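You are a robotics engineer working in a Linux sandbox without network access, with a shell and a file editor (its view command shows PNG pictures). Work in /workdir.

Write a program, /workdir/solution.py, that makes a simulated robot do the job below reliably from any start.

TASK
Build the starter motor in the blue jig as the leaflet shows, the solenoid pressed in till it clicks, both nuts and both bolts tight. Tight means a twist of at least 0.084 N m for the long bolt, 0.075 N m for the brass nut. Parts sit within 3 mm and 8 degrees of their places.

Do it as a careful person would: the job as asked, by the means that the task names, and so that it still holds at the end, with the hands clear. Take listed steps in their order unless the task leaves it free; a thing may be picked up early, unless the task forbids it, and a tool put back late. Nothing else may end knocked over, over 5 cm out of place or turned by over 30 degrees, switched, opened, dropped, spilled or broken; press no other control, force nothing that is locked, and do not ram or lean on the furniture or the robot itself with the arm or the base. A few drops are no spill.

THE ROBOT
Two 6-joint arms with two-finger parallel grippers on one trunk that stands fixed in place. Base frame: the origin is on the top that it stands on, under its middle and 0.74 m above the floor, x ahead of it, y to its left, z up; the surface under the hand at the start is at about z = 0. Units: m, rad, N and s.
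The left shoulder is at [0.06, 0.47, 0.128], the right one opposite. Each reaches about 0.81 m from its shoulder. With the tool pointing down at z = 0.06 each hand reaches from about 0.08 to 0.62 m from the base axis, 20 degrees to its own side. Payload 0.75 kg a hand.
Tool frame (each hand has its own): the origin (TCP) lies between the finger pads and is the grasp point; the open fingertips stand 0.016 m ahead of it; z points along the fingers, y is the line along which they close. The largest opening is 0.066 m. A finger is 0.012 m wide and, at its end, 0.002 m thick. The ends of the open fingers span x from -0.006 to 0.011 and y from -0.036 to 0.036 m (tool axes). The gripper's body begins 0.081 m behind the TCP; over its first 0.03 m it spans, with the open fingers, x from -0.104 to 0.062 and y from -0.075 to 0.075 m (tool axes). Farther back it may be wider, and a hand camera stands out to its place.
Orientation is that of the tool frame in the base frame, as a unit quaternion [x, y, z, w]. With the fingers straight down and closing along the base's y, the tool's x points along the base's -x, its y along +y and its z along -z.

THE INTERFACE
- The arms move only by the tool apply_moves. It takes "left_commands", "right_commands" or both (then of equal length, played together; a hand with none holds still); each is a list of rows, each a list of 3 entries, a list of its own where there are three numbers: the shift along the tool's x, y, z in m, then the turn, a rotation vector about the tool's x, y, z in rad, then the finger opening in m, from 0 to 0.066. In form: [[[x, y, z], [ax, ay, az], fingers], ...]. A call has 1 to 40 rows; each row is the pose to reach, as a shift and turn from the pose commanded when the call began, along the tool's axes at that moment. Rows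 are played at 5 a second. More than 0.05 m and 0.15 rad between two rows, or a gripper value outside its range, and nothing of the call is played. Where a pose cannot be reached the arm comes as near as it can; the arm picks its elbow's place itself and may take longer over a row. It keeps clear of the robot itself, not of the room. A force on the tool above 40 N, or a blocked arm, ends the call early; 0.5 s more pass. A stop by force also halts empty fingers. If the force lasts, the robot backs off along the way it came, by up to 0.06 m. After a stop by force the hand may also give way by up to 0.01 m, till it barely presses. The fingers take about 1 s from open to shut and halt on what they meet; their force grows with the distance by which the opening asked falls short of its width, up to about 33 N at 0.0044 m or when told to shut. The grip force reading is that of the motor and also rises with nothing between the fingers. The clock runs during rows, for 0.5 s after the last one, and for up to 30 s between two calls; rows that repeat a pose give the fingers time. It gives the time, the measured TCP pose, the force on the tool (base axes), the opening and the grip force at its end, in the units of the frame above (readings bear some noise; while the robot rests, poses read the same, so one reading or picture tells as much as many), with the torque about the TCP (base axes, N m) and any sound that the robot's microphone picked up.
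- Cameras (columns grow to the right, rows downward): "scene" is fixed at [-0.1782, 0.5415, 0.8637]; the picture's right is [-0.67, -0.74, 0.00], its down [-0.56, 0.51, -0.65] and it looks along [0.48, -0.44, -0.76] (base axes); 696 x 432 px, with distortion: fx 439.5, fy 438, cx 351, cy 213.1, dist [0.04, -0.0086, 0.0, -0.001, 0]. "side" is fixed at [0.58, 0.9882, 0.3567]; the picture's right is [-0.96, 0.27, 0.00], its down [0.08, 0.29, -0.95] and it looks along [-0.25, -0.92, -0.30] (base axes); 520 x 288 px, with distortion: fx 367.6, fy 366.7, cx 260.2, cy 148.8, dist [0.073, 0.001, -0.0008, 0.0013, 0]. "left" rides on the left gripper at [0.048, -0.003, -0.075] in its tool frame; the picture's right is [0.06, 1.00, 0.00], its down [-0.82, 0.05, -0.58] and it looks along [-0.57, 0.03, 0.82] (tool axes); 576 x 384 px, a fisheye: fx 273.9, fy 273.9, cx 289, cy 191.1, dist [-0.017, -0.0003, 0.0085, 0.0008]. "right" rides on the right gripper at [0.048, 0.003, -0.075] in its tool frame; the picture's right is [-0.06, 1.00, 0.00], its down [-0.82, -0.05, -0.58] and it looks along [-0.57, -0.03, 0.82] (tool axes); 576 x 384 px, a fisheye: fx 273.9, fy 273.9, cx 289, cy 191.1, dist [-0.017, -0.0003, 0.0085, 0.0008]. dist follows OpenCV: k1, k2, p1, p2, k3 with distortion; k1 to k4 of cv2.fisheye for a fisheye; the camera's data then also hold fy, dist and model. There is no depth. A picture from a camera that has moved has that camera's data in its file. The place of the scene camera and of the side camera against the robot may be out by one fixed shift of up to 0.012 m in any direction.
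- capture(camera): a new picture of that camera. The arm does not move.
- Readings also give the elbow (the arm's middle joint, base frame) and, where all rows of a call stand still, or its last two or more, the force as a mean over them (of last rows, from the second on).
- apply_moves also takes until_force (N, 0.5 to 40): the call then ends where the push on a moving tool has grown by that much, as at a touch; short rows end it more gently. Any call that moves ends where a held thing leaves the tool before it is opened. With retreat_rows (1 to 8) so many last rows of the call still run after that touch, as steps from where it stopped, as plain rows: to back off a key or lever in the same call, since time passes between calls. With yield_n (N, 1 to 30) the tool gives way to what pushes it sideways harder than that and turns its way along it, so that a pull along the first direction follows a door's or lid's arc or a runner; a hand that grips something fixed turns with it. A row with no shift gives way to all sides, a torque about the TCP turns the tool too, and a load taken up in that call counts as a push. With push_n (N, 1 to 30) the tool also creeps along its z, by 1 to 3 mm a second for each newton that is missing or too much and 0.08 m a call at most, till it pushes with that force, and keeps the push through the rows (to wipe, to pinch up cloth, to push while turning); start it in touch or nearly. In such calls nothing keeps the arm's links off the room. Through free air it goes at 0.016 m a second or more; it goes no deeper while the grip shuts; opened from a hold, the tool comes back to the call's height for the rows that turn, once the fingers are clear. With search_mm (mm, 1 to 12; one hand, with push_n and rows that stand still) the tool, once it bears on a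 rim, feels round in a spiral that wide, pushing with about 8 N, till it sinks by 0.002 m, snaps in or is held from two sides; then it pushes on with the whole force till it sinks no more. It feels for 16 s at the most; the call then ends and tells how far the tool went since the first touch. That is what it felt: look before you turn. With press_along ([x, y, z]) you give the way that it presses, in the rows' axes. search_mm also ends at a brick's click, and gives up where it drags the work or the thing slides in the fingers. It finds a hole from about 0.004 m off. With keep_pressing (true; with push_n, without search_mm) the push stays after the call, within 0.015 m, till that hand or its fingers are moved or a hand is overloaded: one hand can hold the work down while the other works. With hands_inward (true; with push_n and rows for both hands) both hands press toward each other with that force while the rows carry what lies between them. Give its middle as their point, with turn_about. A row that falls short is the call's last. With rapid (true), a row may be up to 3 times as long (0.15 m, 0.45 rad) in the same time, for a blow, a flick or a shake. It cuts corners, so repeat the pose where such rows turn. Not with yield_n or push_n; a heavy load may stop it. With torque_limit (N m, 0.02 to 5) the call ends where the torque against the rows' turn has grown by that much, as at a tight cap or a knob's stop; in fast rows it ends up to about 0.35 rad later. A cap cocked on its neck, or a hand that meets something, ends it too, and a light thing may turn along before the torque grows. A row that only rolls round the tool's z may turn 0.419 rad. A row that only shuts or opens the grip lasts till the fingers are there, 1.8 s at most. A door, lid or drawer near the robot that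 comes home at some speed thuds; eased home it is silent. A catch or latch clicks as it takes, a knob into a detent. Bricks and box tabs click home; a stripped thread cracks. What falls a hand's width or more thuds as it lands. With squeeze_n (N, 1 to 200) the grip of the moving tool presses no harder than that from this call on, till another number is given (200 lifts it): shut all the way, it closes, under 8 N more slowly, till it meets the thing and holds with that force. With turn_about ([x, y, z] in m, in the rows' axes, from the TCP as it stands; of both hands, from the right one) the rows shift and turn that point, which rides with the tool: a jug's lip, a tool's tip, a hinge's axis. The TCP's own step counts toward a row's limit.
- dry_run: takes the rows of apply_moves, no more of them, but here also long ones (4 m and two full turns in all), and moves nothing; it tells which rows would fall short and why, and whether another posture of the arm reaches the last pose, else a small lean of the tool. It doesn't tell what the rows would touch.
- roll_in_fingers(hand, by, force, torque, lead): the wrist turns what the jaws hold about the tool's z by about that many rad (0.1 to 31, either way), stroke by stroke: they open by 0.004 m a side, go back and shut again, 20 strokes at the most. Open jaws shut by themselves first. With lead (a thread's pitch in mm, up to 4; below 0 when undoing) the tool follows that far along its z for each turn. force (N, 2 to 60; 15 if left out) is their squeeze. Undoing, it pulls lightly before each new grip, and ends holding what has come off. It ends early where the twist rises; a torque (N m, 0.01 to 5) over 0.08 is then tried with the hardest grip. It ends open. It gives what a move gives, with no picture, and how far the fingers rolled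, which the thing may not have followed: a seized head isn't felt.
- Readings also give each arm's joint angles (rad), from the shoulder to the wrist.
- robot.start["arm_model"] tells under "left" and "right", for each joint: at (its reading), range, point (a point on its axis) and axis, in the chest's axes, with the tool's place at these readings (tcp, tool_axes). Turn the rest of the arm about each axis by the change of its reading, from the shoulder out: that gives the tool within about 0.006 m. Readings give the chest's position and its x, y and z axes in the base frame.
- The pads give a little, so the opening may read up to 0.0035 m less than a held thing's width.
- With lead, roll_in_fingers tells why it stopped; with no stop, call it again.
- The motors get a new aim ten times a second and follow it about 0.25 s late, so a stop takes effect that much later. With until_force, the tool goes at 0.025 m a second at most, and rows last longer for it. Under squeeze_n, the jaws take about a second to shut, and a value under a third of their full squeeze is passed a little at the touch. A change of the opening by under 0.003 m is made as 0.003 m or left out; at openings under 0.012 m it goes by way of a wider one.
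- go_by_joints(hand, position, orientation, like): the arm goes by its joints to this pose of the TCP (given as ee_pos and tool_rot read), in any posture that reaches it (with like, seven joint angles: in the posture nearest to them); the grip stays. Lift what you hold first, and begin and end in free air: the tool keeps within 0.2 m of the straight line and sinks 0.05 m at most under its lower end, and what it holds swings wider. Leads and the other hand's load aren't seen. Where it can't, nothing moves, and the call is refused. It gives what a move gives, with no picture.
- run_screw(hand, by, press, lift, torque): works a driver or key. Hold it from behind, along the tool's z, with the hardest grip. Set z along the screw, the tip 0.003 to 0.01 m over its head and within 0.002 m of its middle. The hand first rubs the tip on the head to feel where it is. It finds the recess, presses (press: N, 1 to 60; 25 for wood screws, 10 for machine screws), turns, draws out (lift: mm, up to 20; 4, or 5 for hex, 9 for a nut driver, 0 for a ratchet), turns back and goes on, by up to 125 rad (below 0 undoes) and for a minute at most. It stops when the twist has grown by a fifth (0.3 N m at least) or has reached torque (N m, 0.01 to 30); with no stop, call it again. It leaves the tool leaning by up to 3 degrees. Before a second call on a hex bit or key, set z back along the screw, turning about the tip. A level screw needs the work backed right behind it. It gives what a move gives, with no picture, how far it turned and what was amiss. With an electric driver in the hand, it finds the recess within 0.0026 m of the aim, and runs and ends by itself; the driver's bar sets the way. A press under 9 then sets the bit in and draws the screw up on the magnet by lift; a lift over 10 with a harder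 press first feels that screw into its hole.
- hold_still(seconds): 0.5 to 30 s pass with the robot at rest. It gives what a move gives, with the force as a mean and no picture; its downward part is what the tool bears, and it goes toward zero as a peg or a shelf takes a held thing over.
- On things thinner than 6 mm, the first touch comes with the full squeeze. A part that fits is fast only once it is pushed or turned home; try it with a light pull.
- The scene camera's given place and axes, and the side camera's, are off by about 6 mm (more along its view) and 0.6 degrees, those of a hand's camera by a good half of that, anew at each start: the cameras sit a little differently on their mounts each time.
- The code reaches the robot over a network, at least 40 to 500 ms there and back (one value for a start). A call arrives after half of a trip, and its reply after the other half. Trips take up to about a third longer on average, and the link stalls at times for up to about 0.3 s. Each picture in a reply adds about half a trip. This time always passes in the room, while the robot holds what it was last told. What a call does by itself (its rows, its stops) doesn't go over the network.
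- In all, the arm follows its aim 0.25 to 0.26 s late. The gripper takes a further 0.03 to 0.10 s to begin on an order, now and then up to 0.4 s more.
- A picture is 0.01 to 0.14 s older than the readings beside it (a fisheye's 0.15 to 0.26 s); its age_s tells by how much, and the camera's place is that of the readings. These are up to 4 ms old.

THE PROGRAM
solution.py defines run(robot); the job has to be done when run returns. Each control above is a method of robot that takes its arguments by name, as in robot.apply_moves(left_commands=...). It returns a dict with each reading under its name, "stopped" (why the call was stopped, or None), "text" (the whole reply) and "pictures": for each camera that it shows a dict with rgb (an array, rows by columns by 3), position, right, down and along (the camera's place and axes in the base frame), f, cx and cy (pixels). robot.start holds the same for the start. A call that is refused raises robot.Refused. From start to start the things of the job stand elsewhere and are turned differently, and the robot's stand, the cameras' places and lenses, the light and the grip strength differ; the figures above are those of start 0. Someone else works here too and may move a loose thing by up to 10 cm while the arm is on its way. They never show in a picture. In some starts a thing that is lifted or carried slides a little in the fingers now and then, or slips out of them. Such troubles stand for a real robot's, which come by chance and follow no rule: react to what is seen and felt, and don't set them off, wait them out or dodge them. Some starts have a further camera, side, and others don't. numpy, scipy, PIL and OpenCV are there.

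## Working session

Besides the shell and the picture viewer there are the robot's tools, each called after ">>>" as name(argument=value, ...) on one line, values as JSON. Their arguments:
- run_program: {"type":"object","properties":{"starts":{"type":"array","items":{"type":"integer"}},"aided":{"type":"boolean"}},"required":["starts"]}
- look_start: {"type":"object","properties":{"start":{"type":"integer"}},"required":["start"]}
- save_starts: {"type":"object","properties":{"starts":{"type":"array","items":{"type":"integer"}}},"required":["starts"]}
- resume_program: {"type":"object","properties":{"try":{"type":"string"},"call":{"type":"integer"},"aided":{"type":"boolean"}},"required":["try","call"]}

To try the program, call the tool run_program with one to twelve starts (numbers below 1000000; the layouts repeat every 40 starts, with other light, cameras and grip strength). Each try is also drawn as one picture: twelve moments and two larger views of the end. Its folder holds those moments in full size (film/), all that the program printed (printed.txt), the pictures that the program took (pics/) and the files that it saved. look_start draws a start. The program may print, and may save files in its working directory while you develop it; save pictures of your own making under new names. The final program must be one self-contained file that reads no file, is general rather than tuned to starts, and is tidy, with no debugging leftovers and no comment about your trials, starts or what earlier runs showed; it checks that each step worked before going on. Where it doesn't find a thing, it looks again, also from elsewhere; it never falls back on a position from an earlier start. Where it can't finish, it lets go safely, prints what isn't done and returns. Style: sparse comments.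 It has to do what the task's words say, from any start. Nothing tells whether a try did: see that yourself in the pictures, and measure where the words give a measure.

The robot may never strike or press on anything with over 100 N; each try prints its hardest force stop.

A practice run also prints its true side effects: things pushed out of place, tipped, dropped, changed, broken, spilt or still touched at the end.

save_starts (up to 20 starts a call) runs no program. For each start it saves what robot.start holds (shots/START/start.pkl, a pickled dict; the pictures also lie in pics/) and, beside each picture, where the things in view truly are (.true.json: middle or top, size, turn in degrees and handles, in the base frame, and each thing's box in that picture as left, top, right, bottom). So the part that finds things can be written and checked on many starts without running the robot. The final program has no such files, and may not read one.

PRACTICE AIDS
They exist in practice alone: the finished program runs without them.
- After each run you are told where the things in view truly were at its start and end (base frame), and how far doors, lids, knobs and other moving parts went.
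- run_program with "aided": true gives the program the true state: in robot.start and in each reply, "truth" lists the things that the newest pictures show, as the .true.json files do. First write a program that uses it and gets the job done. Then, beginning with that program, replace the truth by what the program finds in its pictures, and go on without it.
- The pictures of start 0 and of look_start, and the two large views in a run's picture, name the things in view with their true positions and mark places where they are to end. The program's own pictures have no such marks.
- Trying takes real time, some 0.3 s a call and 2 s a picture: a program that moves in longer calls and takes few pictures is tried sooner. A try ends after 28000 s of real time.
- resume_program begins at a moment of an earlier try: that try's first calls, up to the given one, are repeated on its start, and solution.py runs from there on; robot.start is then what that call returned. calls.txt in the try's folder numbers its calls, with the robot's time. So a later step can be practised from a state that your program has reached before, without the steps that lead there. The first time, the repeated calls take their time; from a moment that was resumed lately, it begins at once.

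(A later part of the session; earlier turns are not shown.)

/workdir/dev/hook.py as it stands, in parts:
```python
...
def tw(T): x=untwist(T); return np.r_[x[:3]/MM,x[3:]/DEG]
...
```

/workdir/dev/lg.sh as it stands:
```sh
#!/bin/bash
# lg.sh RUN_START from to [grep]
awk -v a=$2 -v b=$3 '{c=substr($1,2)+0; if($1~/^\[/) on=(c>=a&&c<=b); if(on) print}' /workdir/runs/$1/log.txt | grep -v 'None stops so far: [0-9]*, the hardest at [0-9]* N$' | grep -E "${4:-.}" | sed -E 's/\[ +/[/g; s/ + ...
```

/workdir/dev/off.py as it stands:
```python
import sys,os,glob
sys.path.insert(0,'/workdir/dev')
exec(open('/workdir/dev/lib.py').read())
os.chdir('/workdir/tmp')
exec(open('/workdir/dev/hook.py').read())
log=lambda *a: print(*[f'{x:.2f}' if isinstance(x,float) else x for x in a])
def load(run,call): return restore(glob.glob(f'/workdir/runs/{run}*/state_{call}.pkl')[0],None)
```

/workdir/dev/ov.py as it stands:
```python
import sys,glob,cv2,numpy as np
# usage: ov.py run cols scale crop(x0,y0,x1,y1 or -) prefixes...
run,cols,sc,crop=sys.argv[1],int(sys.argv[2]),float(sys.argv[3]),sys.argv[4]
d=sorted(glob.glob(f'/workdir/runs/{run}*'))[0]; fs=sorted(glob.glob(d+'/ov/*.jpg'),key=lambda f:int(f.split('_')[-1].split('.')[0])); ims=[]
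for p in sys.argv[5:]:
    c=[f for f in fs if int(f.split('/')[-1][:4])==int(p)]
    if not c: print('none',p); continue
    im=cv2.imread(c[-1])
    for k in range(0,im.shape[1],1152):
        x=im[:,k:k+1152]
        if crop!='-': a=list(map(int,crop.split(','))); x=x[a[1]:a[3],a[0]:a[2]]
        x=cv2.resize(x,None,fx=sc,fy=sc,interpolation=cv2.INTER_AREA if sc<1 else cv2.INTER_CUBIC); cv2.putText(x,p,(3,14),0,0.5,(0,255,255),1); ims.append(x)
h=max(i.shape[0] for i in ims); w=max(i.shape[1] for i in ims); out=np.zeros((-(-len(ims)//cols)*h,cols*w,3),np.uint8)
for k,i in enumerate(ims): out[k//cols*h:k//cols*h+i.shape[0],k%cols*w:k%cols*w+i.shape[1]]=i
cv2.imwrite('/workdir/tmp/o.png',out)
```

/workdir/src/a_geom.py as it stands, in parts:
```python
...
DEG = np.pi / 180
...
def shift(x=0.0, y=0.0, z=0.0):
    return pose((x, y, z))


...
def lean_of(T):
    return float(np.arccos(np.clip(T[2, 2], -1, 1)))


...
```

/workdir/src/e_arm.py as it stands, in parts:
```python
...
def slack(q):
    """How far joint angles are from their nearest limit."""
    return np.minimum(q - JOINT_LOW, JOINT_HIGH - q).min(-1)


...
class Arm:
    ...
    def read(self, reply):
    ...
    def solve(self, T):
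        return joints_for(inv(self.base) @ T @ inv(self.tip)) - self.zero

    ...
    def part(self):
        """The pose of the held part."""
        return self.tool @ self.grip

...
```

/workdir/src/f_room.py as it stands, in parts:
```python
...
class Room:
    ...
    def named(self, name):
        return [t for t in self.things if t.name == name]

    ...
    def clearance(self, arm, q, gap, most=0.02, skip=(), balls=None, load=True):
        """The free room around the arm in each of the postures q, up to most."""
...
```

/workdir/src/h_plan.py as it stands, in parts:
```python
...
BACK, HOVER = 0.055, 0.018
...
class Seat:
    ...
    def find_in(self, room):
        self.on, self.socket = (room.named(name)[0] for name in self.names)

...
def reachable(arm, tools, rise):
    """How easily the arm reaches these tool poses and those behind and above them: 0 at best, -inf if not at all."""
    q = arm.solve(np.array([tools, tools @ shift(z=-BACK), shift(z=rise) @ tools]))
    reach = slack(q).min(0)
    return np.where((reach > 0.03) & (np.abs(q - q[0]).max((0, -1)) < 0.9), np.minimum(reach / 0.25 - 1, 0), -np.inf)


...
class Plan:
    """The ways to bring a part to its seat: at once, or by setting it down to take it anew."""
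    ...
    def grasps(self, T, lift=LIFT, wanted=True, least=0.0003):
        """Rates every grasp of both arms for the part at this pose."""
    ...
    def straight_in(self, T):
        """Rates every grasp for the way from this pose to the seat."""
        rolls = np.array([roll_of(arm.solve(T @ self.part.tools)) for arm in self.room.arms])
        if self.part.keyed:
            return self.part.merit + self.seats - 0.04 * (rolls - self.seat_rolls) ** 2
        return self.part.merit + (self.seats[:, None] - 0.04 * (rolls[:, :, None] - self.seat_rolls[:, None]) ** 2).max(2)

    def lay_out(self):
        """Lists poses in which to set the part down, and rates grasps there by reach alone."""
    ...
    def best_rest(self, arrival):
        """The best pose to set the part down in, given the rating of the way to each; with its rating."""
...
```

View /workdir/tmp/o.png

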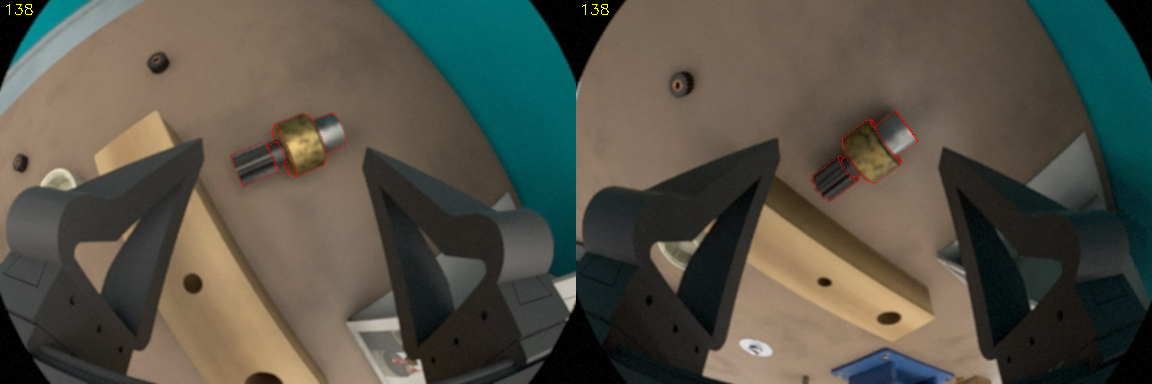

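```bash
cd /workdir; cat > tmp/q.py <<'EOF'
exec(open('/workdir/dev/off.py').read())
job=load('056_start147',133); room=job.room
th=room.named('pinion')[0]; seat=job.todo[0][1]; seat.find_in(room)
print(th.middle*1000,th.T[:3,2]*10,room.wall*100)
p=Plan(room,th,seat); print(p.lift)
arm=room.arms[0]; tools=th.T@p.part.tools
r=reachable(arm,tools,p.lift); print(np.isfinite(r).sum())
k=np.unravel_index(np.argsort(tools[...,2,2].ravel())[:4],r.shape)
for T in tools[k]:
    q=arm.solve(np.array([T,T@shift(z=-BACK),shift(z=p.lift)@T])); print(T[:3,2]*10,T[:3,0]*10,q*57.3,slack(q)*57.3)
    print([room.clearance(arm,arm.solve(T@shift(z=-b)),0.05,0.01,(),np.zeros((0,4)),load=False)*1000 for b in (0,0.015,0.035,BACK)])
EOF
python3 tmp/q.py
```

```text
[560.9 285.3  17.1] [ 9.9 -1.6  0.3] [100.    0.1   0.   72.5]
0.03
24
[  0.3  -0.1 -10. ] [-9.9  1.6 -0.3] [[-18.   45.2  58.2  -2.9  75.9 -13.6]
 [-18.1  42.3  52.9  -2.9  84.1 -13.6]
 [-18.   43.6  55.3  -2.9  80.4 -13.6]] [22.4 25.3 24. ]
[array([5.4]), array([6.4]), array([10.]), array([10.])]
[  0.3  -0.1 -10. ] [ 9.9 -1.6  0.3] [[-17.8  48.9  51.1  -2.5  79.1 166.5]
 [-17.9  46.6  44.8  -2.5  87.7 166.6]
 [-17.8  47.7  47.6  -2.5  83.8 166.6]] [4.2 4.2 4.2]
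[array([8.4]), array([9.3]), array([10.]), array([10.])]
[  0.3  -0.1 -10. ] [ 9.9 -1.6  0.3] [[-18.2  43.6  61.3  -2.5  74.2 166.1]
 [-18.2  40.5  56.3  -2.5  82.3 166.2]
 [-18.2  41.9  58.5  -2.5  78.7 166.2]] [4.6 4.6 4.6]
[array([5.4]), array([6.4]), array([10.]), array([10.])]
[  0.3  -0.1 -10. ] [-9.9  1.6 -0.3] [[-17.7  50.9  47.1  -2.9  81.2 -13.3]
 [-17.7  49.   40.2  -2.9  90.1 -13.3]
 [-17.7  49.9  43.3  -2.9  86.1 -13.2]] [16.7 14.4 17.5]
[array([8.4]), array([9.3]), array([10.]), array([10.])]
```

```bash
cd /workdir; cat >> tmp/q.py <<'EOF'
picks,ways=p.grasps(th.T,p.lift); print('picks',np.argwhere(np.isfinite(picks)).tolist(),picks[np.isfinite(picks)])
print('direct',(picks+p.straight_in(th.T)).max(), np.isfinite(p.seats).sum((1,2)), np.isfinite(p.seats).any(1))
p.lay_out(); print(len(p.rests),np.isfinite(p.last_leg).sum(), [lean_of(T)/DEG for T in p.rests[[0,-1]]])
a=(p.tables+picks+p.part.merit).max((1,2,3)); print(np.isfinite(a).sum())
print(p.best_rest(lambda:(p.tables+picks+p.part.merit).max((1,2,3))))
for n in np.flatnonzero(p.checked): print(tw(p.rests[n]),np.isfinite(p.tables[n]).sum(),p.last_leg[n],(p.tables[n]+picks).max())
EOF
python3 tmp/q.py | tail -22
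```

```text
 [-17.7  49.9  43.3  -2.9  86.1 -13.2]] [16.7 14.4 17.5]
[array([8.4]), array([9.3]), array([10.]), array([10.])]
picks [[0, 0, 16], [0, 0, 33], [0, 1, 16], [0, 1, 33], [0, 2, 33], [0, 10, 0], [0, 10, 17], [0, 11, 0], [0, 11, 17], [0, 12, 0], [0, 12, 17], [0, 13, 0], [0, 13, 17], [0, 21, 16]] [-1.5 -0.7 -1.1 -0.6 -2.5 -1.5 -2.4 -0.7 -0.5 -0.8 -0.  -1.8 -0.5 -3.2]
direct -inf [ 94 173] [[False  True  True  True  True  True  True False False  True  True  True  True  True  True False False False False False False False False False False False False
  False False False False False False False]
 [False  True  True  True  True  True  True  True  True  True  True  True  True  True  True False False False False False False False False False False False False
  False False False False False False False]]
228 226 [0.0, 90.00537289335143]
126
(np.int64(63), np.float64(-5.4832582928966405))
[ 140. -100.   -0.    0.    0.   30.] 587 -0.752719232164027 -inf
[ 140. -100.   -0.    0.    0.   60.] 587 -0.7527192363179772 -inf
[ 140. -100.   -0.    0.    0.  150.] 587 -0.7527192217707185 -inf
[ 140. -100.   -0.    0.    0.  180.] 587 -0.7527192258173339 -inf
[ 170. -170.   -0.    0.    0.   60.] 558 -0.7500000933964972 -inf
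[ 170. -170.   -0.    0.    0.  150.] 558 -0.7500000798674713 -inf
[320. 240.  -0.   0.   0.  90.] 482 -1.4436058161128025 -inf
[350. 200.  -0.   0.   0.  90.] 487 -1.4438439987631728 -inf
[460. -50.  -0.   0.   0.  90.] 205 -1.0724706218301483 -inf
[460. -50.  -0.   0.   0. 180.] 205 -1.0724693455566123 -inf
[590. 330.  -0.   0.   0. 120.] 326 -1.4431117526267072 -0.8939142663726044
[ 590.  330.   -0.   -0.   -0. -120.] 326 -1.4431162930859789 -inf
```

```bash
cd /workdir; W=170 dev/lg.sh 056_start158 406 565 | grep -v "held planet\|study" | head -110
```

```text
[406 612s] inspect planet [0.7 0.2 -2.7 0.1 -0.7 0.3] 0.51 0.58
[406 612s] TRUTH [('planet carrier', [0.325, -0.029, 0.08], -2.0, 0), ('planet gear', [0.338, -0.036, 0.113], 99.0, 0), ('planet gear', [0.078, 0.313, 0.006], -35.0, 0), 
[406 612s] CHECKPOINT place planet rss 359 406 real 668 wait 366 cpu 109
[406 612s] plan left [np.int64(22), np.int64(5)] True -1.96 -0.20 [0. 20.]
[409 618s] locate planet [0.4 -0.2 0.1] [0.2 -0.1 0.4] tool [0.1 -0. 0.3 0.1 0. 0. ] 0.69
[413 622s] locate planet [0.2 0.2 0.1] [-0.1 -0.3 0.3] tool [0.1 -0.3 0.2 0. 0. 0. ] 0.56
[414 624s] at grasp [0.1 0.7 0.1 -0.1 0.4 -0.5] [0.4 -1.2 2.4]
[417 627s] gap 17.00 18.00 29.20 [0.7 1.3 1.4 -0.2 0.3 -0.5]
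[419 629s] insert -1.71 [9. 6.]
[420 631s] route True 67 tilt 0.00 [-1.3 -0.4 2.6 -0.1 1. -0.8] [-1. 0.6 0.8 -0.1 1.5 -2.3] 0.19
[424 636s] over planet [-0.2 0.9 0.5 1.3 -0.3 0.1] 0.37 0.64 [('est-true', array([-0.7, 1.2, 1.3]), 1, 1.2)]
[424 636s] gate [-2.2 1.2 8. ] [1. -0.6 -1.1]
[430 643s] over planet [-0.5 0.4 0.7 2.2 0.5 0.1] 0.43 0.82 [('est-true', array([-0.9, 0.5, -1.2]), 2, 2.1)]
[430 643s] gate [-1.2 1.3 0.6] [2. 0.7 0.1]
[436 648s] over planet [-0.4 -1.1 1.9 1. -2.1 -0. ] 0.43 0.32 [('est-true', array([0.6, 0.2, 3.2]), 4, 2.3)]
[436 648s] gate [0.1 -1.4 2.1] [0.9 -2.1 0.2]
[443 654s] over planet [0.4 0.2 -1.7 -1.3 0.8 0.1] 0.49 0.50 [('est-true', array([-0.3, 0.4, 1.9]), 5, 1.8)]
[443 654s] gate [0.3 0.2 -4.4] [-1.5 1. 0.4]
[449 660s] over planet [-0. 1. -0.5 1.3 1.4 -0.1] 0.44 0.38 [('est-true', array([-1.1, 0. , 2.2]), 3, 1.7)]
[449 660s] gate [0.9 0.4 -1. ] [1.2 1.1 0.1]
[454 666s] lower 6.97 [0.4 -0.3 -0.8] [1.1 -0.7 1.9] 17.00
[455 667s] lower 0.00 [0.5 -0.6 3.7] [3.8 -4.7 10.7] 17.00
[455 667s] caught 3.70 [0. 0.]
[458 668s] over planet [-0.9 0.1 0.8 0.5 2. -0. ] 0.42 0.35 [('est-true', array([-1.3, -0. , 1.2]), 4, 1.9)]
[458 668s] gate [-0.5 -0.2 1.3] [0.5 1.8 -0.2]
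[464 673s] over planet [-0.3 0.3 0.8 0.7 0.3 0. ] 0.43 0.49 [('est-true', array([-1.4, -0.4, 1.1]), 5, 0.7)]
[464 673s] gate [0.6 0.9 -0.8] [0.7 -0. 0.3]
[469 679s] lower 0.00 [0.3 0.4 4.1] [6.5 -10.5 5.5] 17.00
[469 679s] caught 4.14 [0. 0.]
[475 685s] lower 0.00 [0.1 -0.5 3.7] [6.2 -9.9 3.8] 17.00
[475 685s] caught 3.72 [0.6 0.1]
[481 691s] lower 0.00 [0.4 -1.7 3.4] [-1.3 -0.1 6.2] 17.00
[481 691s] down [-1. 0.4 12.4 0.1 1.3 0.4]
[486 695s] inspect planet [0.5 1.3 8.6 17.1 -30.2 18.1] 0.64 0.64
[494 708s] inspect planet [1.3 0.9 7.5 18.8 -27.6 2.3] 0.58 0.58
[494 708s] plan right [np.int64(14), np.int64(1)] True -2.78 -0.60 [0. 20.]
[497 726s] locate planet [0.1 -1.4 0. ] [-0. 0.3 2.1] tool [0.2 0.2 0. -0.1 -0. 0. ] 0.57
[502 731s] locate planet [0.1 0.2 0. ] [-0.1 0.4 1.8] tool [-0. -0.2 0.1 -0. -0. 0. ] 0.49
[508 738s] at grasp [-0. -0.1 -1.4 0. -0.1 -0. ] [-6.7 -9.4 -2.7]
[511 751s] gap 21.50 18.00 26.40 [-2.8 3.4 -3.5 -0.8 0.1 -0.3]
[512 752s] TROUBLE the planet slipped out of the fingers
[522 768s] inspect planet [-0.8 -0.6 8.2 32.6 -34. 4.9] 0.67 0.67
[522 768s] plan left [np.int64(12), np.int64(0)] True -3.42 -0.80 [0. 20.]
[526 785s] locate planet [0.5 -0.8 -0.1] [0. 0.4 0.7] tool [0.1 -0. -0.2 -0.1 -0. 0.1] 0.57
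[532 791s] locate planet [0.1 -0.4 0. ] [-0. 0.4 1.2] tool [0.2 0.2 -0. -0.1 0. 0. ] 0.51
[538 798s] at grasp [-0.4 -0.8 -1.6 0.1 -0.1 -0. ] [4.2 -3. 5.4]
[541 811s] gap 23.90 18.00 27.40 [-1.1 4.4 -1. -0.2 -0.4 -0.7]
[543 813s] at grasp [0.2 -0.9 -1.7 0.1 -0.2 0.1] [-5. 7.8 -2.6]
[546 816s] gap 2.70 18.00 29.00 [-2.3 10.7 -7.5 -0.8 -0.5 -0. ]
[548 820s] TROUBLE the fingers missed the planet
[548 820s] plan left [np.int64(1), np.int64(8)] True -4.25 -0.80 [0. 20.]
[551 833s] locate planet [2.6 3.6 -0.2] [0.3 0.2 -8.8] tool [-0.2 1.3 -0.8 -0.3 0.1 -0.1] 0.40
[554 836s] locate planet [0.7 -1.6 -0.2] [0.4 0.3 -3.1] tool [-1.5 -0.6 -0.5 0.1 -0.1 -0. ] 0.34
[556 839s] at grasp [-0.5 0.7 -0.2 -0. -0.2 -0. ] [-3.7 5.8 0.3]
[559 852s] gap 21.10 18.00 27.50 [-0.1 0.2 -0.2 -0.5 -0.2 0.2]
[559 852s] TROUBLE the left arm can't reach along that line
[559 852s] rest -3.26 [200. 160. -0. 0. 0. 150.] -1.68 1
[559 852s] route False 68 tilt 48.98 [-0.9 0.9 0.6 -0.3 1.7 2.9] [-1.5 0. 2.4 1.1 0.8 1.1] 0.29
[560 857s] TROUBLE the planet slipped out of the fingers
```

```bash
cd /workdir; W=150 dev/lg.sh 056_start147 1092 1405 | grep -v "held bolt\|study\|lower [1-9]" | cut -c1-150 | head -120
```

```text
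[1092 2193s] inspect cover [-0.1 0.9 1.5 0.5 0.6 -0.2] 0.58 0.61
[1092 2193s] TRUTH [('nose casting', [0.324, -0.045, 0.079], -90.0, 0), ('brush cover', [0.326, -0.029, 0.22], -90.0, 0)]
[1092 2193s] CHECKPOINT place bolt rss 357 1092 real 2562 wait 1622 cpu 572
[1092 2193s] plan right [np.int64(12), np.int64(1)] True -0.80 -0.80 [0. 20.]
[1095 2201s] locate bolt [0.2 1.5 -0.1] [-0. -0.4 -3.5] tool [0.1 -0.1 -0.4 -0.1 0.1 0.1] 0.65
[1098 2204s] locate bolt [0.2 0.2 -0.4] [-0.1 0.3 -1.2] tool [-0.3 -0. -0.6 0. -0.1 -0. ] 0.59
[1100 2208s] at grasp [0. 0.2 0.4 -0. -0. -0.2] [5.8 2.4 -0.9]
[1102 2210s] gap 12.20 10.40 30.40 [0.1 0.9 -0.2 -0.1 -0.1 -0.3]
[1104 2213s] insert -0.00 [0. 6.]
[1105 2215s] route True 39 tilt 0.00 [0.4 -0. 1.8 0.3 0.7 -0.6] [1. 0.3 0.8 -0. 1.4 0. ] 0.30
[1111 2229s] over bolt [1.3 0.9 0.2 0.5 -0.3 0. ] 0.52 0.41 0.48 [('est-true', array([1.9, -0.9, 2.5]), 1, 1.3)]
[1111 2229s] gate [0.8 2.2 11. ] [1.3 -0.2 -0.3]
[1119 2243s] over bolt [0.1 -0.5 0.3 -0.4 0.1 -0.4] 0.59 0.44 0.48 [('est-true', array([2.8, -0.2, 1.9]), 2, 0.7)]
[1119 2243s] gate [0.3 -0.6 -0.6] [-0.7 0. -0.5]
[1134 2267s] lower 0.00 [2.6 -1.2 -0.1] [1.8 1.4 3. ] 12.20
[1143 2278s] over bolt [-8.2 0.6 1. 0.6 4.4 0.1] 0.37 0.63 0.46 [('est-true', array([0.5, -0.8, 0.7]), 4, 3.1)]
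[1143 2278s] gate [-5.1 0.3 -0.7] [0.2 3.1 0.2]
[1151 2288s] over bolt [-0.4 -0.2 -0.3 -0.2 -0.1 -0.6] 0.53 0.47 0.59 [('est-true', array([0.7, -0.5, 2.3]), 1, 0.2)]
[1151 2288s] gate [-0.6 0. -0.3] [0.1 0.2 -0.9]
[1152 2291s] lower 0.00 [1.3 0.2 0.4] [1.8 3.2 1. ] 12.20
[1153 2292s] pressed [1.8 1.5 0.4] [5.6 8.1 3.9] 12.20
[1155 2292s] over bolt [3.1 1.2 0.5 0.2 -1.3 0.2] 0.61 0.53 [('est-true', array([0.8, -0.9, 2.5]), 0, 0.7)]
[1155 2292s] gauge 0.99
[1155 2292s] down [0.7 2.2 1. 0.5 -0.5 0.3]
[1160 2298s] inspect bolt [-3.1 -2.8 0.7 -1.5 0.8 -1.9] 0.59 0.61
[1160 2298s] TRUTH [('brush cover', [0.325, -0.03, 0.22], -90.0, 0), ('long bolt', [0.368, -0.03, 0.173], -101.0, 0), ('long bolt', [0.467, -0.29, 0.0
[1160 2298s] CHECKPOINT place bolt rss 357 1160 real 2718 wait 1770 cpu 579
[1160 2298s] plan right [np.int64(12), np.int64(2)] True -0.62 -0.60 [0. 20.]
[1163 2304s] locate bolt [0.6 0.8 -0.1] [0.6 0.1 -0.7] tool [0.1 -0.1 -0.4 0.2 0.1 -0.1] 0.74
[1166 2307s] locate bolt [-0.5 -0.2 -0.1] [-0.2 -0. 1.1] tool [-0.3 -0.1 0. 0. -0.1 0. ] 0.73
[1169 2312s] at grasp [0.1 -0.6 0.5 0. 0.2 -0.2] [0.2 -1.4 1.9]
[1171 2315s] gap 10.10 10.40 30.20 [0.9 -1.4 1.3 0.2 0.2 0.3]
[1173 2317s] insert -0.00 [0. 6.]
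[1174 2321s] route True 40 tilt 0.00 [0.3 -0. 1.8 0.2 0.9 -0.6] [1.2 0.3 0.7 -0.1 1.7 0.1] 0.26
[1180 2335s] over bolt [-2.6 -0.5 1. -0.5 0.9 0.4] 0.57 0.56 0.48 [('est-true', array([2. , -1. , 1.4]), 0, 0.8)]
[1180 2335s] gate [-0.8 2. 8.9] [-0.8 0.1 2.5]
[1188 2350s] over bolt [-2. 0.3 0. 0.1 0.5 -0.1] 0.57 0.53 0.62 [('est-true', array([2. , 0.4, 2.1]), 1, 0.3)]
[1188 2350s] gate [-0.9 1.7 0.5] [0.2 0.2 -0. ]
[1202 2372s] lower 0.00 [0. -0.7 -0.7] [3.9 7.7 2.1] 10.10
[1207 2379s] over bolt [0.3 -2.2 -0.7 -1.5 0.2 -0.2] 0.49 0.52 0.44 [('est-true', array([1.1, 0.3, 1.3]), 1, 2.3)]
[1207 2379s] gate [-0.8 -2.3 -2.2] [-2.3 0.5 -2.1]
[1215 2391s] over bolt [0.7 1.2 1.3 0.6 -0.4 1.5] 0.38 0.43 0.48 [('est-true', array([0.4, -1. , 2.3]), 3, 0.7)]
[1215 2391s] gate [0.5 3. -0.3] [0.7 -0.3 1.4]
[1223 2402s] over bolt [0.4 0.8 0.2 0.2 -0.1 1.7] 0.38 0.51 0.39 [('est-true', array([0.8, -2.3, 2. ]), 3, 0.1)]
[1223 2402s] gate [-0.4 2.3 0.4] [0.1 0. 1.9]
[1228 2410s] lower 0.00 [3.4 2.6 4.8] [3.5 4.6 10.2] 10.10
[1230 2410s] over bolt [4.2 0.3 -0.9 0.2 -1.6 0.8] 0.44 0.45 [('est-true', array([0.1, -2.6, 1.8]), 3, 0.7)]
[1230 2410s] gauge 4.21
[1230 2410s] caught 4.21 [0. 0.]
[1235 2419s] over bolt [-1.3 0.1 0.7 0.1 0.6 1.2] 0.34 0.42 0.50 [('est-true', array([1.5, -1.9, 1.3]), 3, 0.4)]
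[1235 2419s] gate [-0.2 2.5 0.5] [0.1 0.3 1. ]
[1240 2426s] lower 0.00 [2.3 -0.4 4.8] [3.5 5.3 4. ] 10.10
[1242 2426s] over bolt [-1.5 -1. 0. -0. 0.8 0.4] 0.51 0.54 [('est-true', array([0.5, -1.4, 2.7]), 3, 1.5)]
[1242 2426s] gauge 5.10
[1242 2426s] caught 5.10 [0. 0.]
[1247 2435s] over bolt [-0.5 0.8 0.1 0.1 0.1 1.5] 0.39 0.47 0.37 [('est-true', array([1.4, -2.7, 1.9]), 3, 0.1)]
[1247 2435s] gate [0. 2.3 0.2] [0.1 0. 1.4]
[1257 2448s] lower 0.00 [2.7 1.7 5.4] [3.6 2.6 10.1] 10.10
[1259 2448s] over bolt [4.1 -1.7 -0.3 -1.1 -1.9 -0.5] 0.53 0.48 [('est-true', array([0.3, -3.4, 1.8]), 4, 1.5)]
[1259 2448s] gauge 4.22
[1259 2448s] caught 4.22 [-0.1 -0.7]
[1264 2457s] over bolt [-6.2 0.2 -0.1 -0.3 2.8 0.8] 0.36 0.44 0.54 [('est-true', array([2. , -1.9, 1. ]), 4, 2.9)]
[1264 2457s] gate [-5. 2.7 -0.8] [-0.2 2.9 0.8]
[1272 2469s] over bolt [-1.9 1. 0.5 0.5 0.6 1. ] 0.45 0.55 0.42 [('est-true', array([2.8, -3.2, 2.2]), 3, 0.9)]
[1272 2469s] gate [-1.6 4. 0.4] [0.7 0.6 1.4]
[1280 2481s] over bolt [-1.6 0.3 -0.5 -0.1 0.9 1.6] 0.39 0.44 0.52 [('est-true', array([2.9, -3.2, 2.3]), 3, 1.0)]
[1280 2481s] gate [-2. 3.3 -0.5] [0.1 1. 1.6]
[1289 2494s] lower 0.00 [3.5 -1.1 4.3] [7.2 5. 5.3] 10.10
[1291 2494s] over bolt [-1. 2. 0. 1.7 -0. 1.3] 0.62 0.55 [('est-true', array([2. , -1.7, 2.2]), 4, 2.1)]
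[1291 2494s] gauge 4.60
[1291 2494s] caught 4.60 [-0.3 0.7]
[1296 2503s] over bolt [-0.5 -0. 0.9 0.4 0.3 0.9] 0.57 0.55 0.51 [('est-true', array([0.8, -2. , 1.9]), 3, 1.3)]
[1296 2503s] gate [-1.1 1.7 -0.3] [1.3 -0.3 0.9]
[1303 2512s] lower 0.00 [0.7 1.5 5.1] [6.1 6.1 5.9] 10.10
[1305 2512s] over bolt [2.9 2.6 -0.8 1.6 -1.3 0.5] 0.62 0.50 [('est-true', array([-0.9, -3.2, 1.7]), 4, 2.6)]
[1305 2512s] gauge 4.20
[1305 2512s] caught 4.20 [0.8 0.6]
[1310 2522s] over bolt [-6.7 3.9 -0.3 1.9 2.2 2.3] 0.37 0.43 0.54 [('est-true', array([3. , -1.4, -0.7]), 3, 3.1)]
[1310 2522s] gate [-6. 4.1 -3.4] [2.8 1.4 2.1]
[1318 2534s] over bolt [-9.2 0.1 0.7 -0.9 4.2 -0.4] 0.51 0.54 0.39 [('est-true', array([1.3, -1.6, -0.2]), 5, 3.9)]
[1318 2534s] gate [-8.3 -0.8 0.2] [-1. 3.7 -1.1]
[1326 2548s] over bolt [-7.9 1.5 -0.6 0.7 3.3 1. ] 0.52 0.46 0.43 [('est-true', array([1.7, -1.7, 0.9]), 5, 3.7)]
[1326 2548s] gate [-7.6 1.8 0.2] [0.4 3.6 0.9]
[1333 2557s] lower 0.00 [2.4 1.4 7.3] [7.9 6.9 4.6] 10.10
[1335 2557s] over bolt [-8. 1. 0.2 0.4 3.2 0.4] 0.59 0.45 [('est-true', array([2.6, -1.9, 1. ]), 6, 4.4)]
[1335 2557s] gauge 7.63
[1335 2557s] caught 7.63 [-0.8 -0.3]
[1340 2568s] over bolt [-5.9 4. 1.3 2.6 2.3 1.4] 0.43 0.50 0.48 [('est-true', array([2.4, -1.3, 0.1]), 5, 4.4)]
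[1340 2568s] gate [-6. 6.5 -1.9] [3.2 3. 1.5]
[1348 2582s] over bolt [-8.6 0.4 -0. 0.3 3.9 0.3] 0.39 0.39 0.46 [('est-true', array([-0.4, 0.5, 0. ]), 5, 3.9)]
[1348 2582s] gate [-8.2 -1.5 -1.1] [0.2 3.9 0.4]
[1356 2595s] over bolt [-7.3 4.3 0.1 1.4 2.8 0.3] 0.27 0.52 0.43 [('est-true', array([0.7, -0.2, 2.1]), 5, 2.7)]
[1356 2595s] gate [-4.9 2.5 -1.1] [1.5 2.3 0.3]
[1363 2605s] lower 0.00 [-0.4 2.7 3.5] [6.9 10. 5.8] 10.10
[1364 2607s] pressed [0.2 2.9 3.2] [7.7 10.5 9.4] 10.10
[1366 2607s] over bolt [-1.3 2.1 -0.6 0.7 0.9 0.8] 0.55 0.46 [('est-true', array([-0.2, -2. , 0.9]), 5, 2.3)]
[1366 2607s] gauge 3.37
[1366 2607s] caught 3.37 [0.8 -0.7]
[1371 2619s] over bolt [1.3 -0.5 0.3 0. -0.5 -0.5] 0.52 0.47 0.45 [('est-true', array([-1.9, -3.5, 0.5]), 3, 0.7)]
[1371 2619s] gate [1.4 -0.7 0.5] [0.4 -0.5 0.3]
[1380 2630s] lower 0.00 [-1.2 1.2 3.4] [7.9 11.1 6.7] 10.10
[1381 2632s] pressed [-0.4 2.4 3.4] [5.5 9. 9.2] 10.10
[1383 2632s] over bolt [-4.6 -1.9 -0.2 -0.8 1.6 0.3] 0.43 0.44 [('est-true', array([-0.5, 1. , 1.5]), 4, 3.0)]
[1383 2632s] gauge 3.93
[1383 2632s] caught 3.93 [-0.4 0.8]
[1388 2643s] over bolt [-3.2 6.8 0.6 2.8 1.4 0.7] 0.43 0.48 0.53 [('est-true', array([2.2, -0.9, 1.9]), 2, 2.8)]
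[1388 2643s] gate [-4.4 4.2 2.5] [2.3 1.7 0.5]
[1396 2657s] over bolt [-4.3 1.5 1.1 0.6 1.9 0.8] 0.35 0.46 0.49 [('est-true', array([2.2, -0.3, 1.1]), 3, 2.0)]
[1396 2657s] gate [-4.5 0.9 1.6] [0.5 1.9 0.9]
[1403 2668s] over bolt [-5.6 2.2 -0.3 1. 2.3 0.2] 0.37 0.50 0.45 [('est-true', array([2.6, -0.7, 0.9]), 3, 2.6)]
[1403 2668s] gate [-4.9 2.4 -0.6] [1.2 2.3 0.2]
[1403 2668s] TROUBLE in insert the right arm can't reach along that line
[1403 2668s] insert -inf [0. 0.]
[1403 2668s] insert -inf [0. 0.]
[1403 2668s] rest -inf [89.2 -127.6 2.5 68.3 55.7 0. ] -0.84 0
[1403 2668s] TROUBLE no place was found to set the bolt down
[1403 2668s] rest -inf [89.2 -127.6 2.5 68.3 55.7 0. ] -0.84 0
[1403 2668s] TROUBLE no place was found to set the bolt down
[1403 2668s] rest -inf [89.2 -127.6 2.5 68.3 55.7 0. ] -0.84 0
[1403 2668s] TROUBLE no place was found to set the bolt down
```

```bash
cd /workdir; python3 dev/ov.py 056_start147 3 0.9 250,0,900,560 1207 1223; 
```

```text
(no output)
```

View /workdir/tmp/o.png

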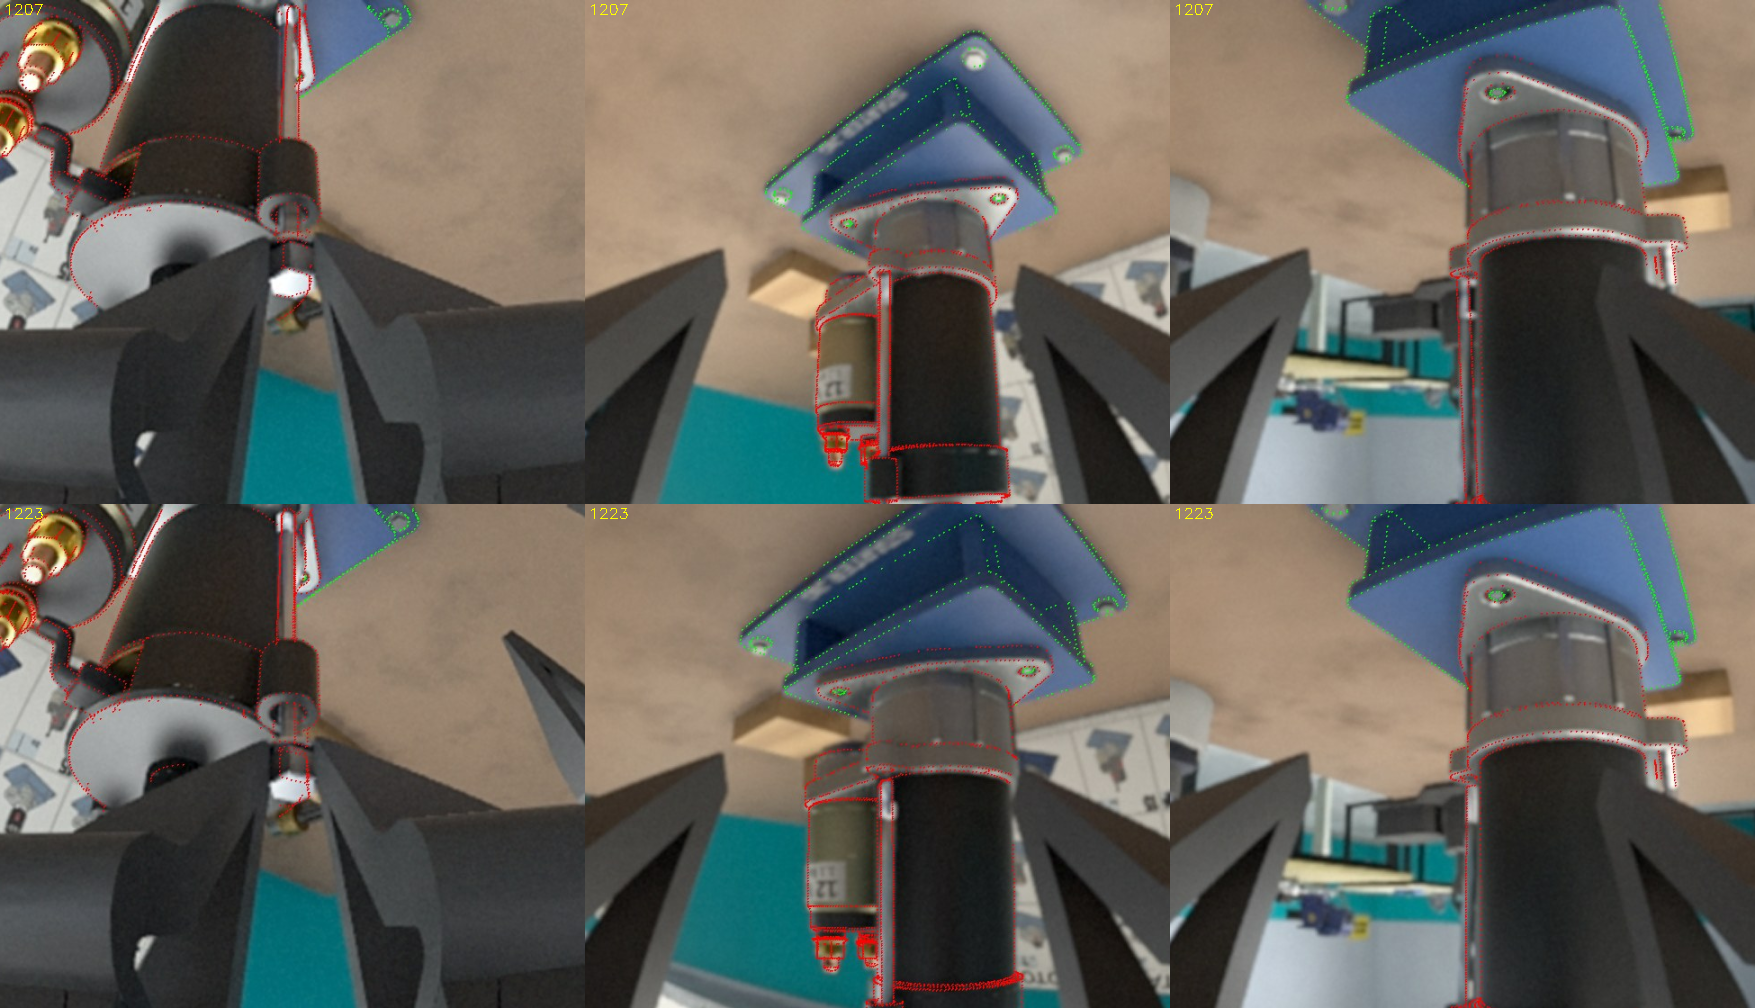

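```bash
cd /workdir; python3 - <<'EOF'
import cv2,numpy as np,glob
d='runs/056_start147/ov/'
f=sorted(glob.glob(d+'1223_*'),key=lambda f:int(f.split('_')[-1][:-4]))[-1]
im=cv2.imread(f)
a=im[0:300,500:700]; b=im[230:530,1152+490:1152+690]; c=im[220:520,2304+480:2304+680]
cv2.imwrite('tmp/o.png',cv2.resize(np.hstack([a,b,c]),None,fx=3,fy=3,interpolation=cv2.INTER_CUBIC))
EOF
```

```text
(no output)
```

View /workdir/tmp/o.png

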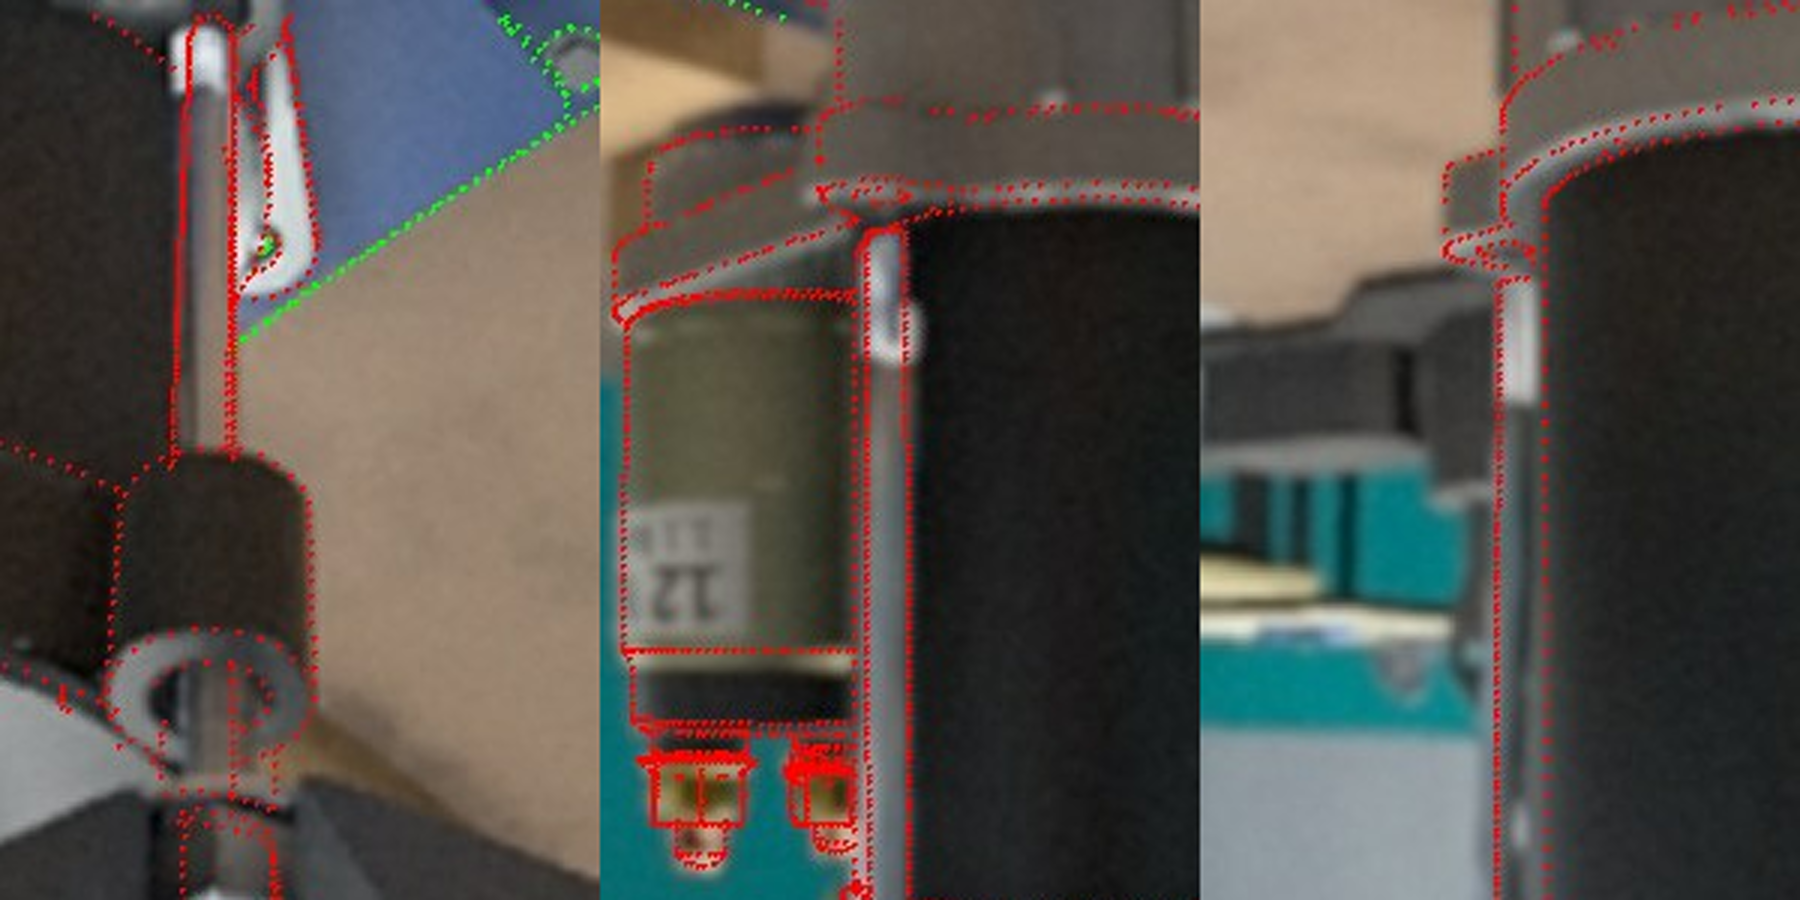

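```bash
cd /workdir; ls runs/056_start147/pics | tail -5; ls runs/056_start147/pics | wc -l; grep -c capture runs/056_start147/calls.txt; sed -n 1215,1226p runs/056_start147/calls.txt; ls runs/056_start147/pics | grep png | sort -n | awk -F_ '{print $1}' | tail -150 | tr '\n' ' '; head -c 600 runs/056_start147/pics/$(ls runs/056_start147/pics | grep json | sort -n | tail -1)
```

```text
956_right.png
970_right.json
970_right.png
983_right.json
983_right.png
856
424
1215 2391.1 s capture
1216 2393.5 s apply_moves
1217 2394.5 s apply_moves
1218 2395.6 s apply_moves
1219 2396.6 s apply_moves
1220 2396.9 s capture
1221 2397.4 s capture
1222 2402.5 s apply_moves
1223 2402.8 s capture
1224 2405.3 s apply_moves
1225 2406.4 s apply_moves
1226 2407.5 s apply_moves
897 898 910 911 914 916 921 925 926 928 929 932 933 938 939 947 948 953 956 970 983 1002 1014 1016 1023 1027 1028 1034 1035 1045 1046 1051 1054 1067 1084 1099 1110 1113 1116 1118 1124 1128 1129 1134 1135 1142 1143 1153 1154 1157 1161 1167 1171 1172 1174 1179 1180 1182 1203 1204 1206 1211 1212 1214 1217 1218 1222 1223 1226 1229 1236 1241 1242 1244 1249 1250 1252 1268 1269 1271 1276 1277 1279 1284 1285 1287 1293 1294 1296 1297 1299 1305 1306 1308 1309 1311 1323 1324 1326 1327 1329 1334 1335 1337 1342 1343 1345 1355 1356 1358 1359 1361 1369 1370 1372 1373 1375 1380 1381 1383 1388 1389 1391 1399 1400 1402 1403 1405 1411 1412 1414 1419 1420 1422 1431 1432 1434 1435 1437 1448 1449 1451 1452 1454 1459 1460 1462 1466 1467 1469 {"position": [0.3806, 0.1455, 0.1721], "right": [0.8901, -0.4496, -0.0745], "down": [0.0294, -0.1066, 0.9939], "along": [-0.4548, -0.8869, -0.0817], "f": 273.9, "cx": 289.0, "cy": 191.1, "fy": 273.9, "dist": [-0.017, -0.0003, 0.0085, 0.0008], "model": "fisheye", "age_s": 0.188}
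```

```bash
cd /workdir; python3 - <<'EOF'
import cv2,numpy as np,glob
d='runs/056_start147/pics/'
def g(n,x,y,w=70,h=150):
    im=cv2.imread(glob.glob(d+f'{n}_*.png')[0])[y:y+h,x:x+w]; return cv2.resize((255*(im/255.)**0.7).astype(np.uint8),None,fx=6,fy=6,interpolation=cv2.INTER_CUBIC)
cv2.imwrite('tmp/o.png',np.hstack([g(1284,250,0),g(1285,255,115),g(1287,255,110),g(1269,255,110)]))
EOF
```

```text
(no output)
```

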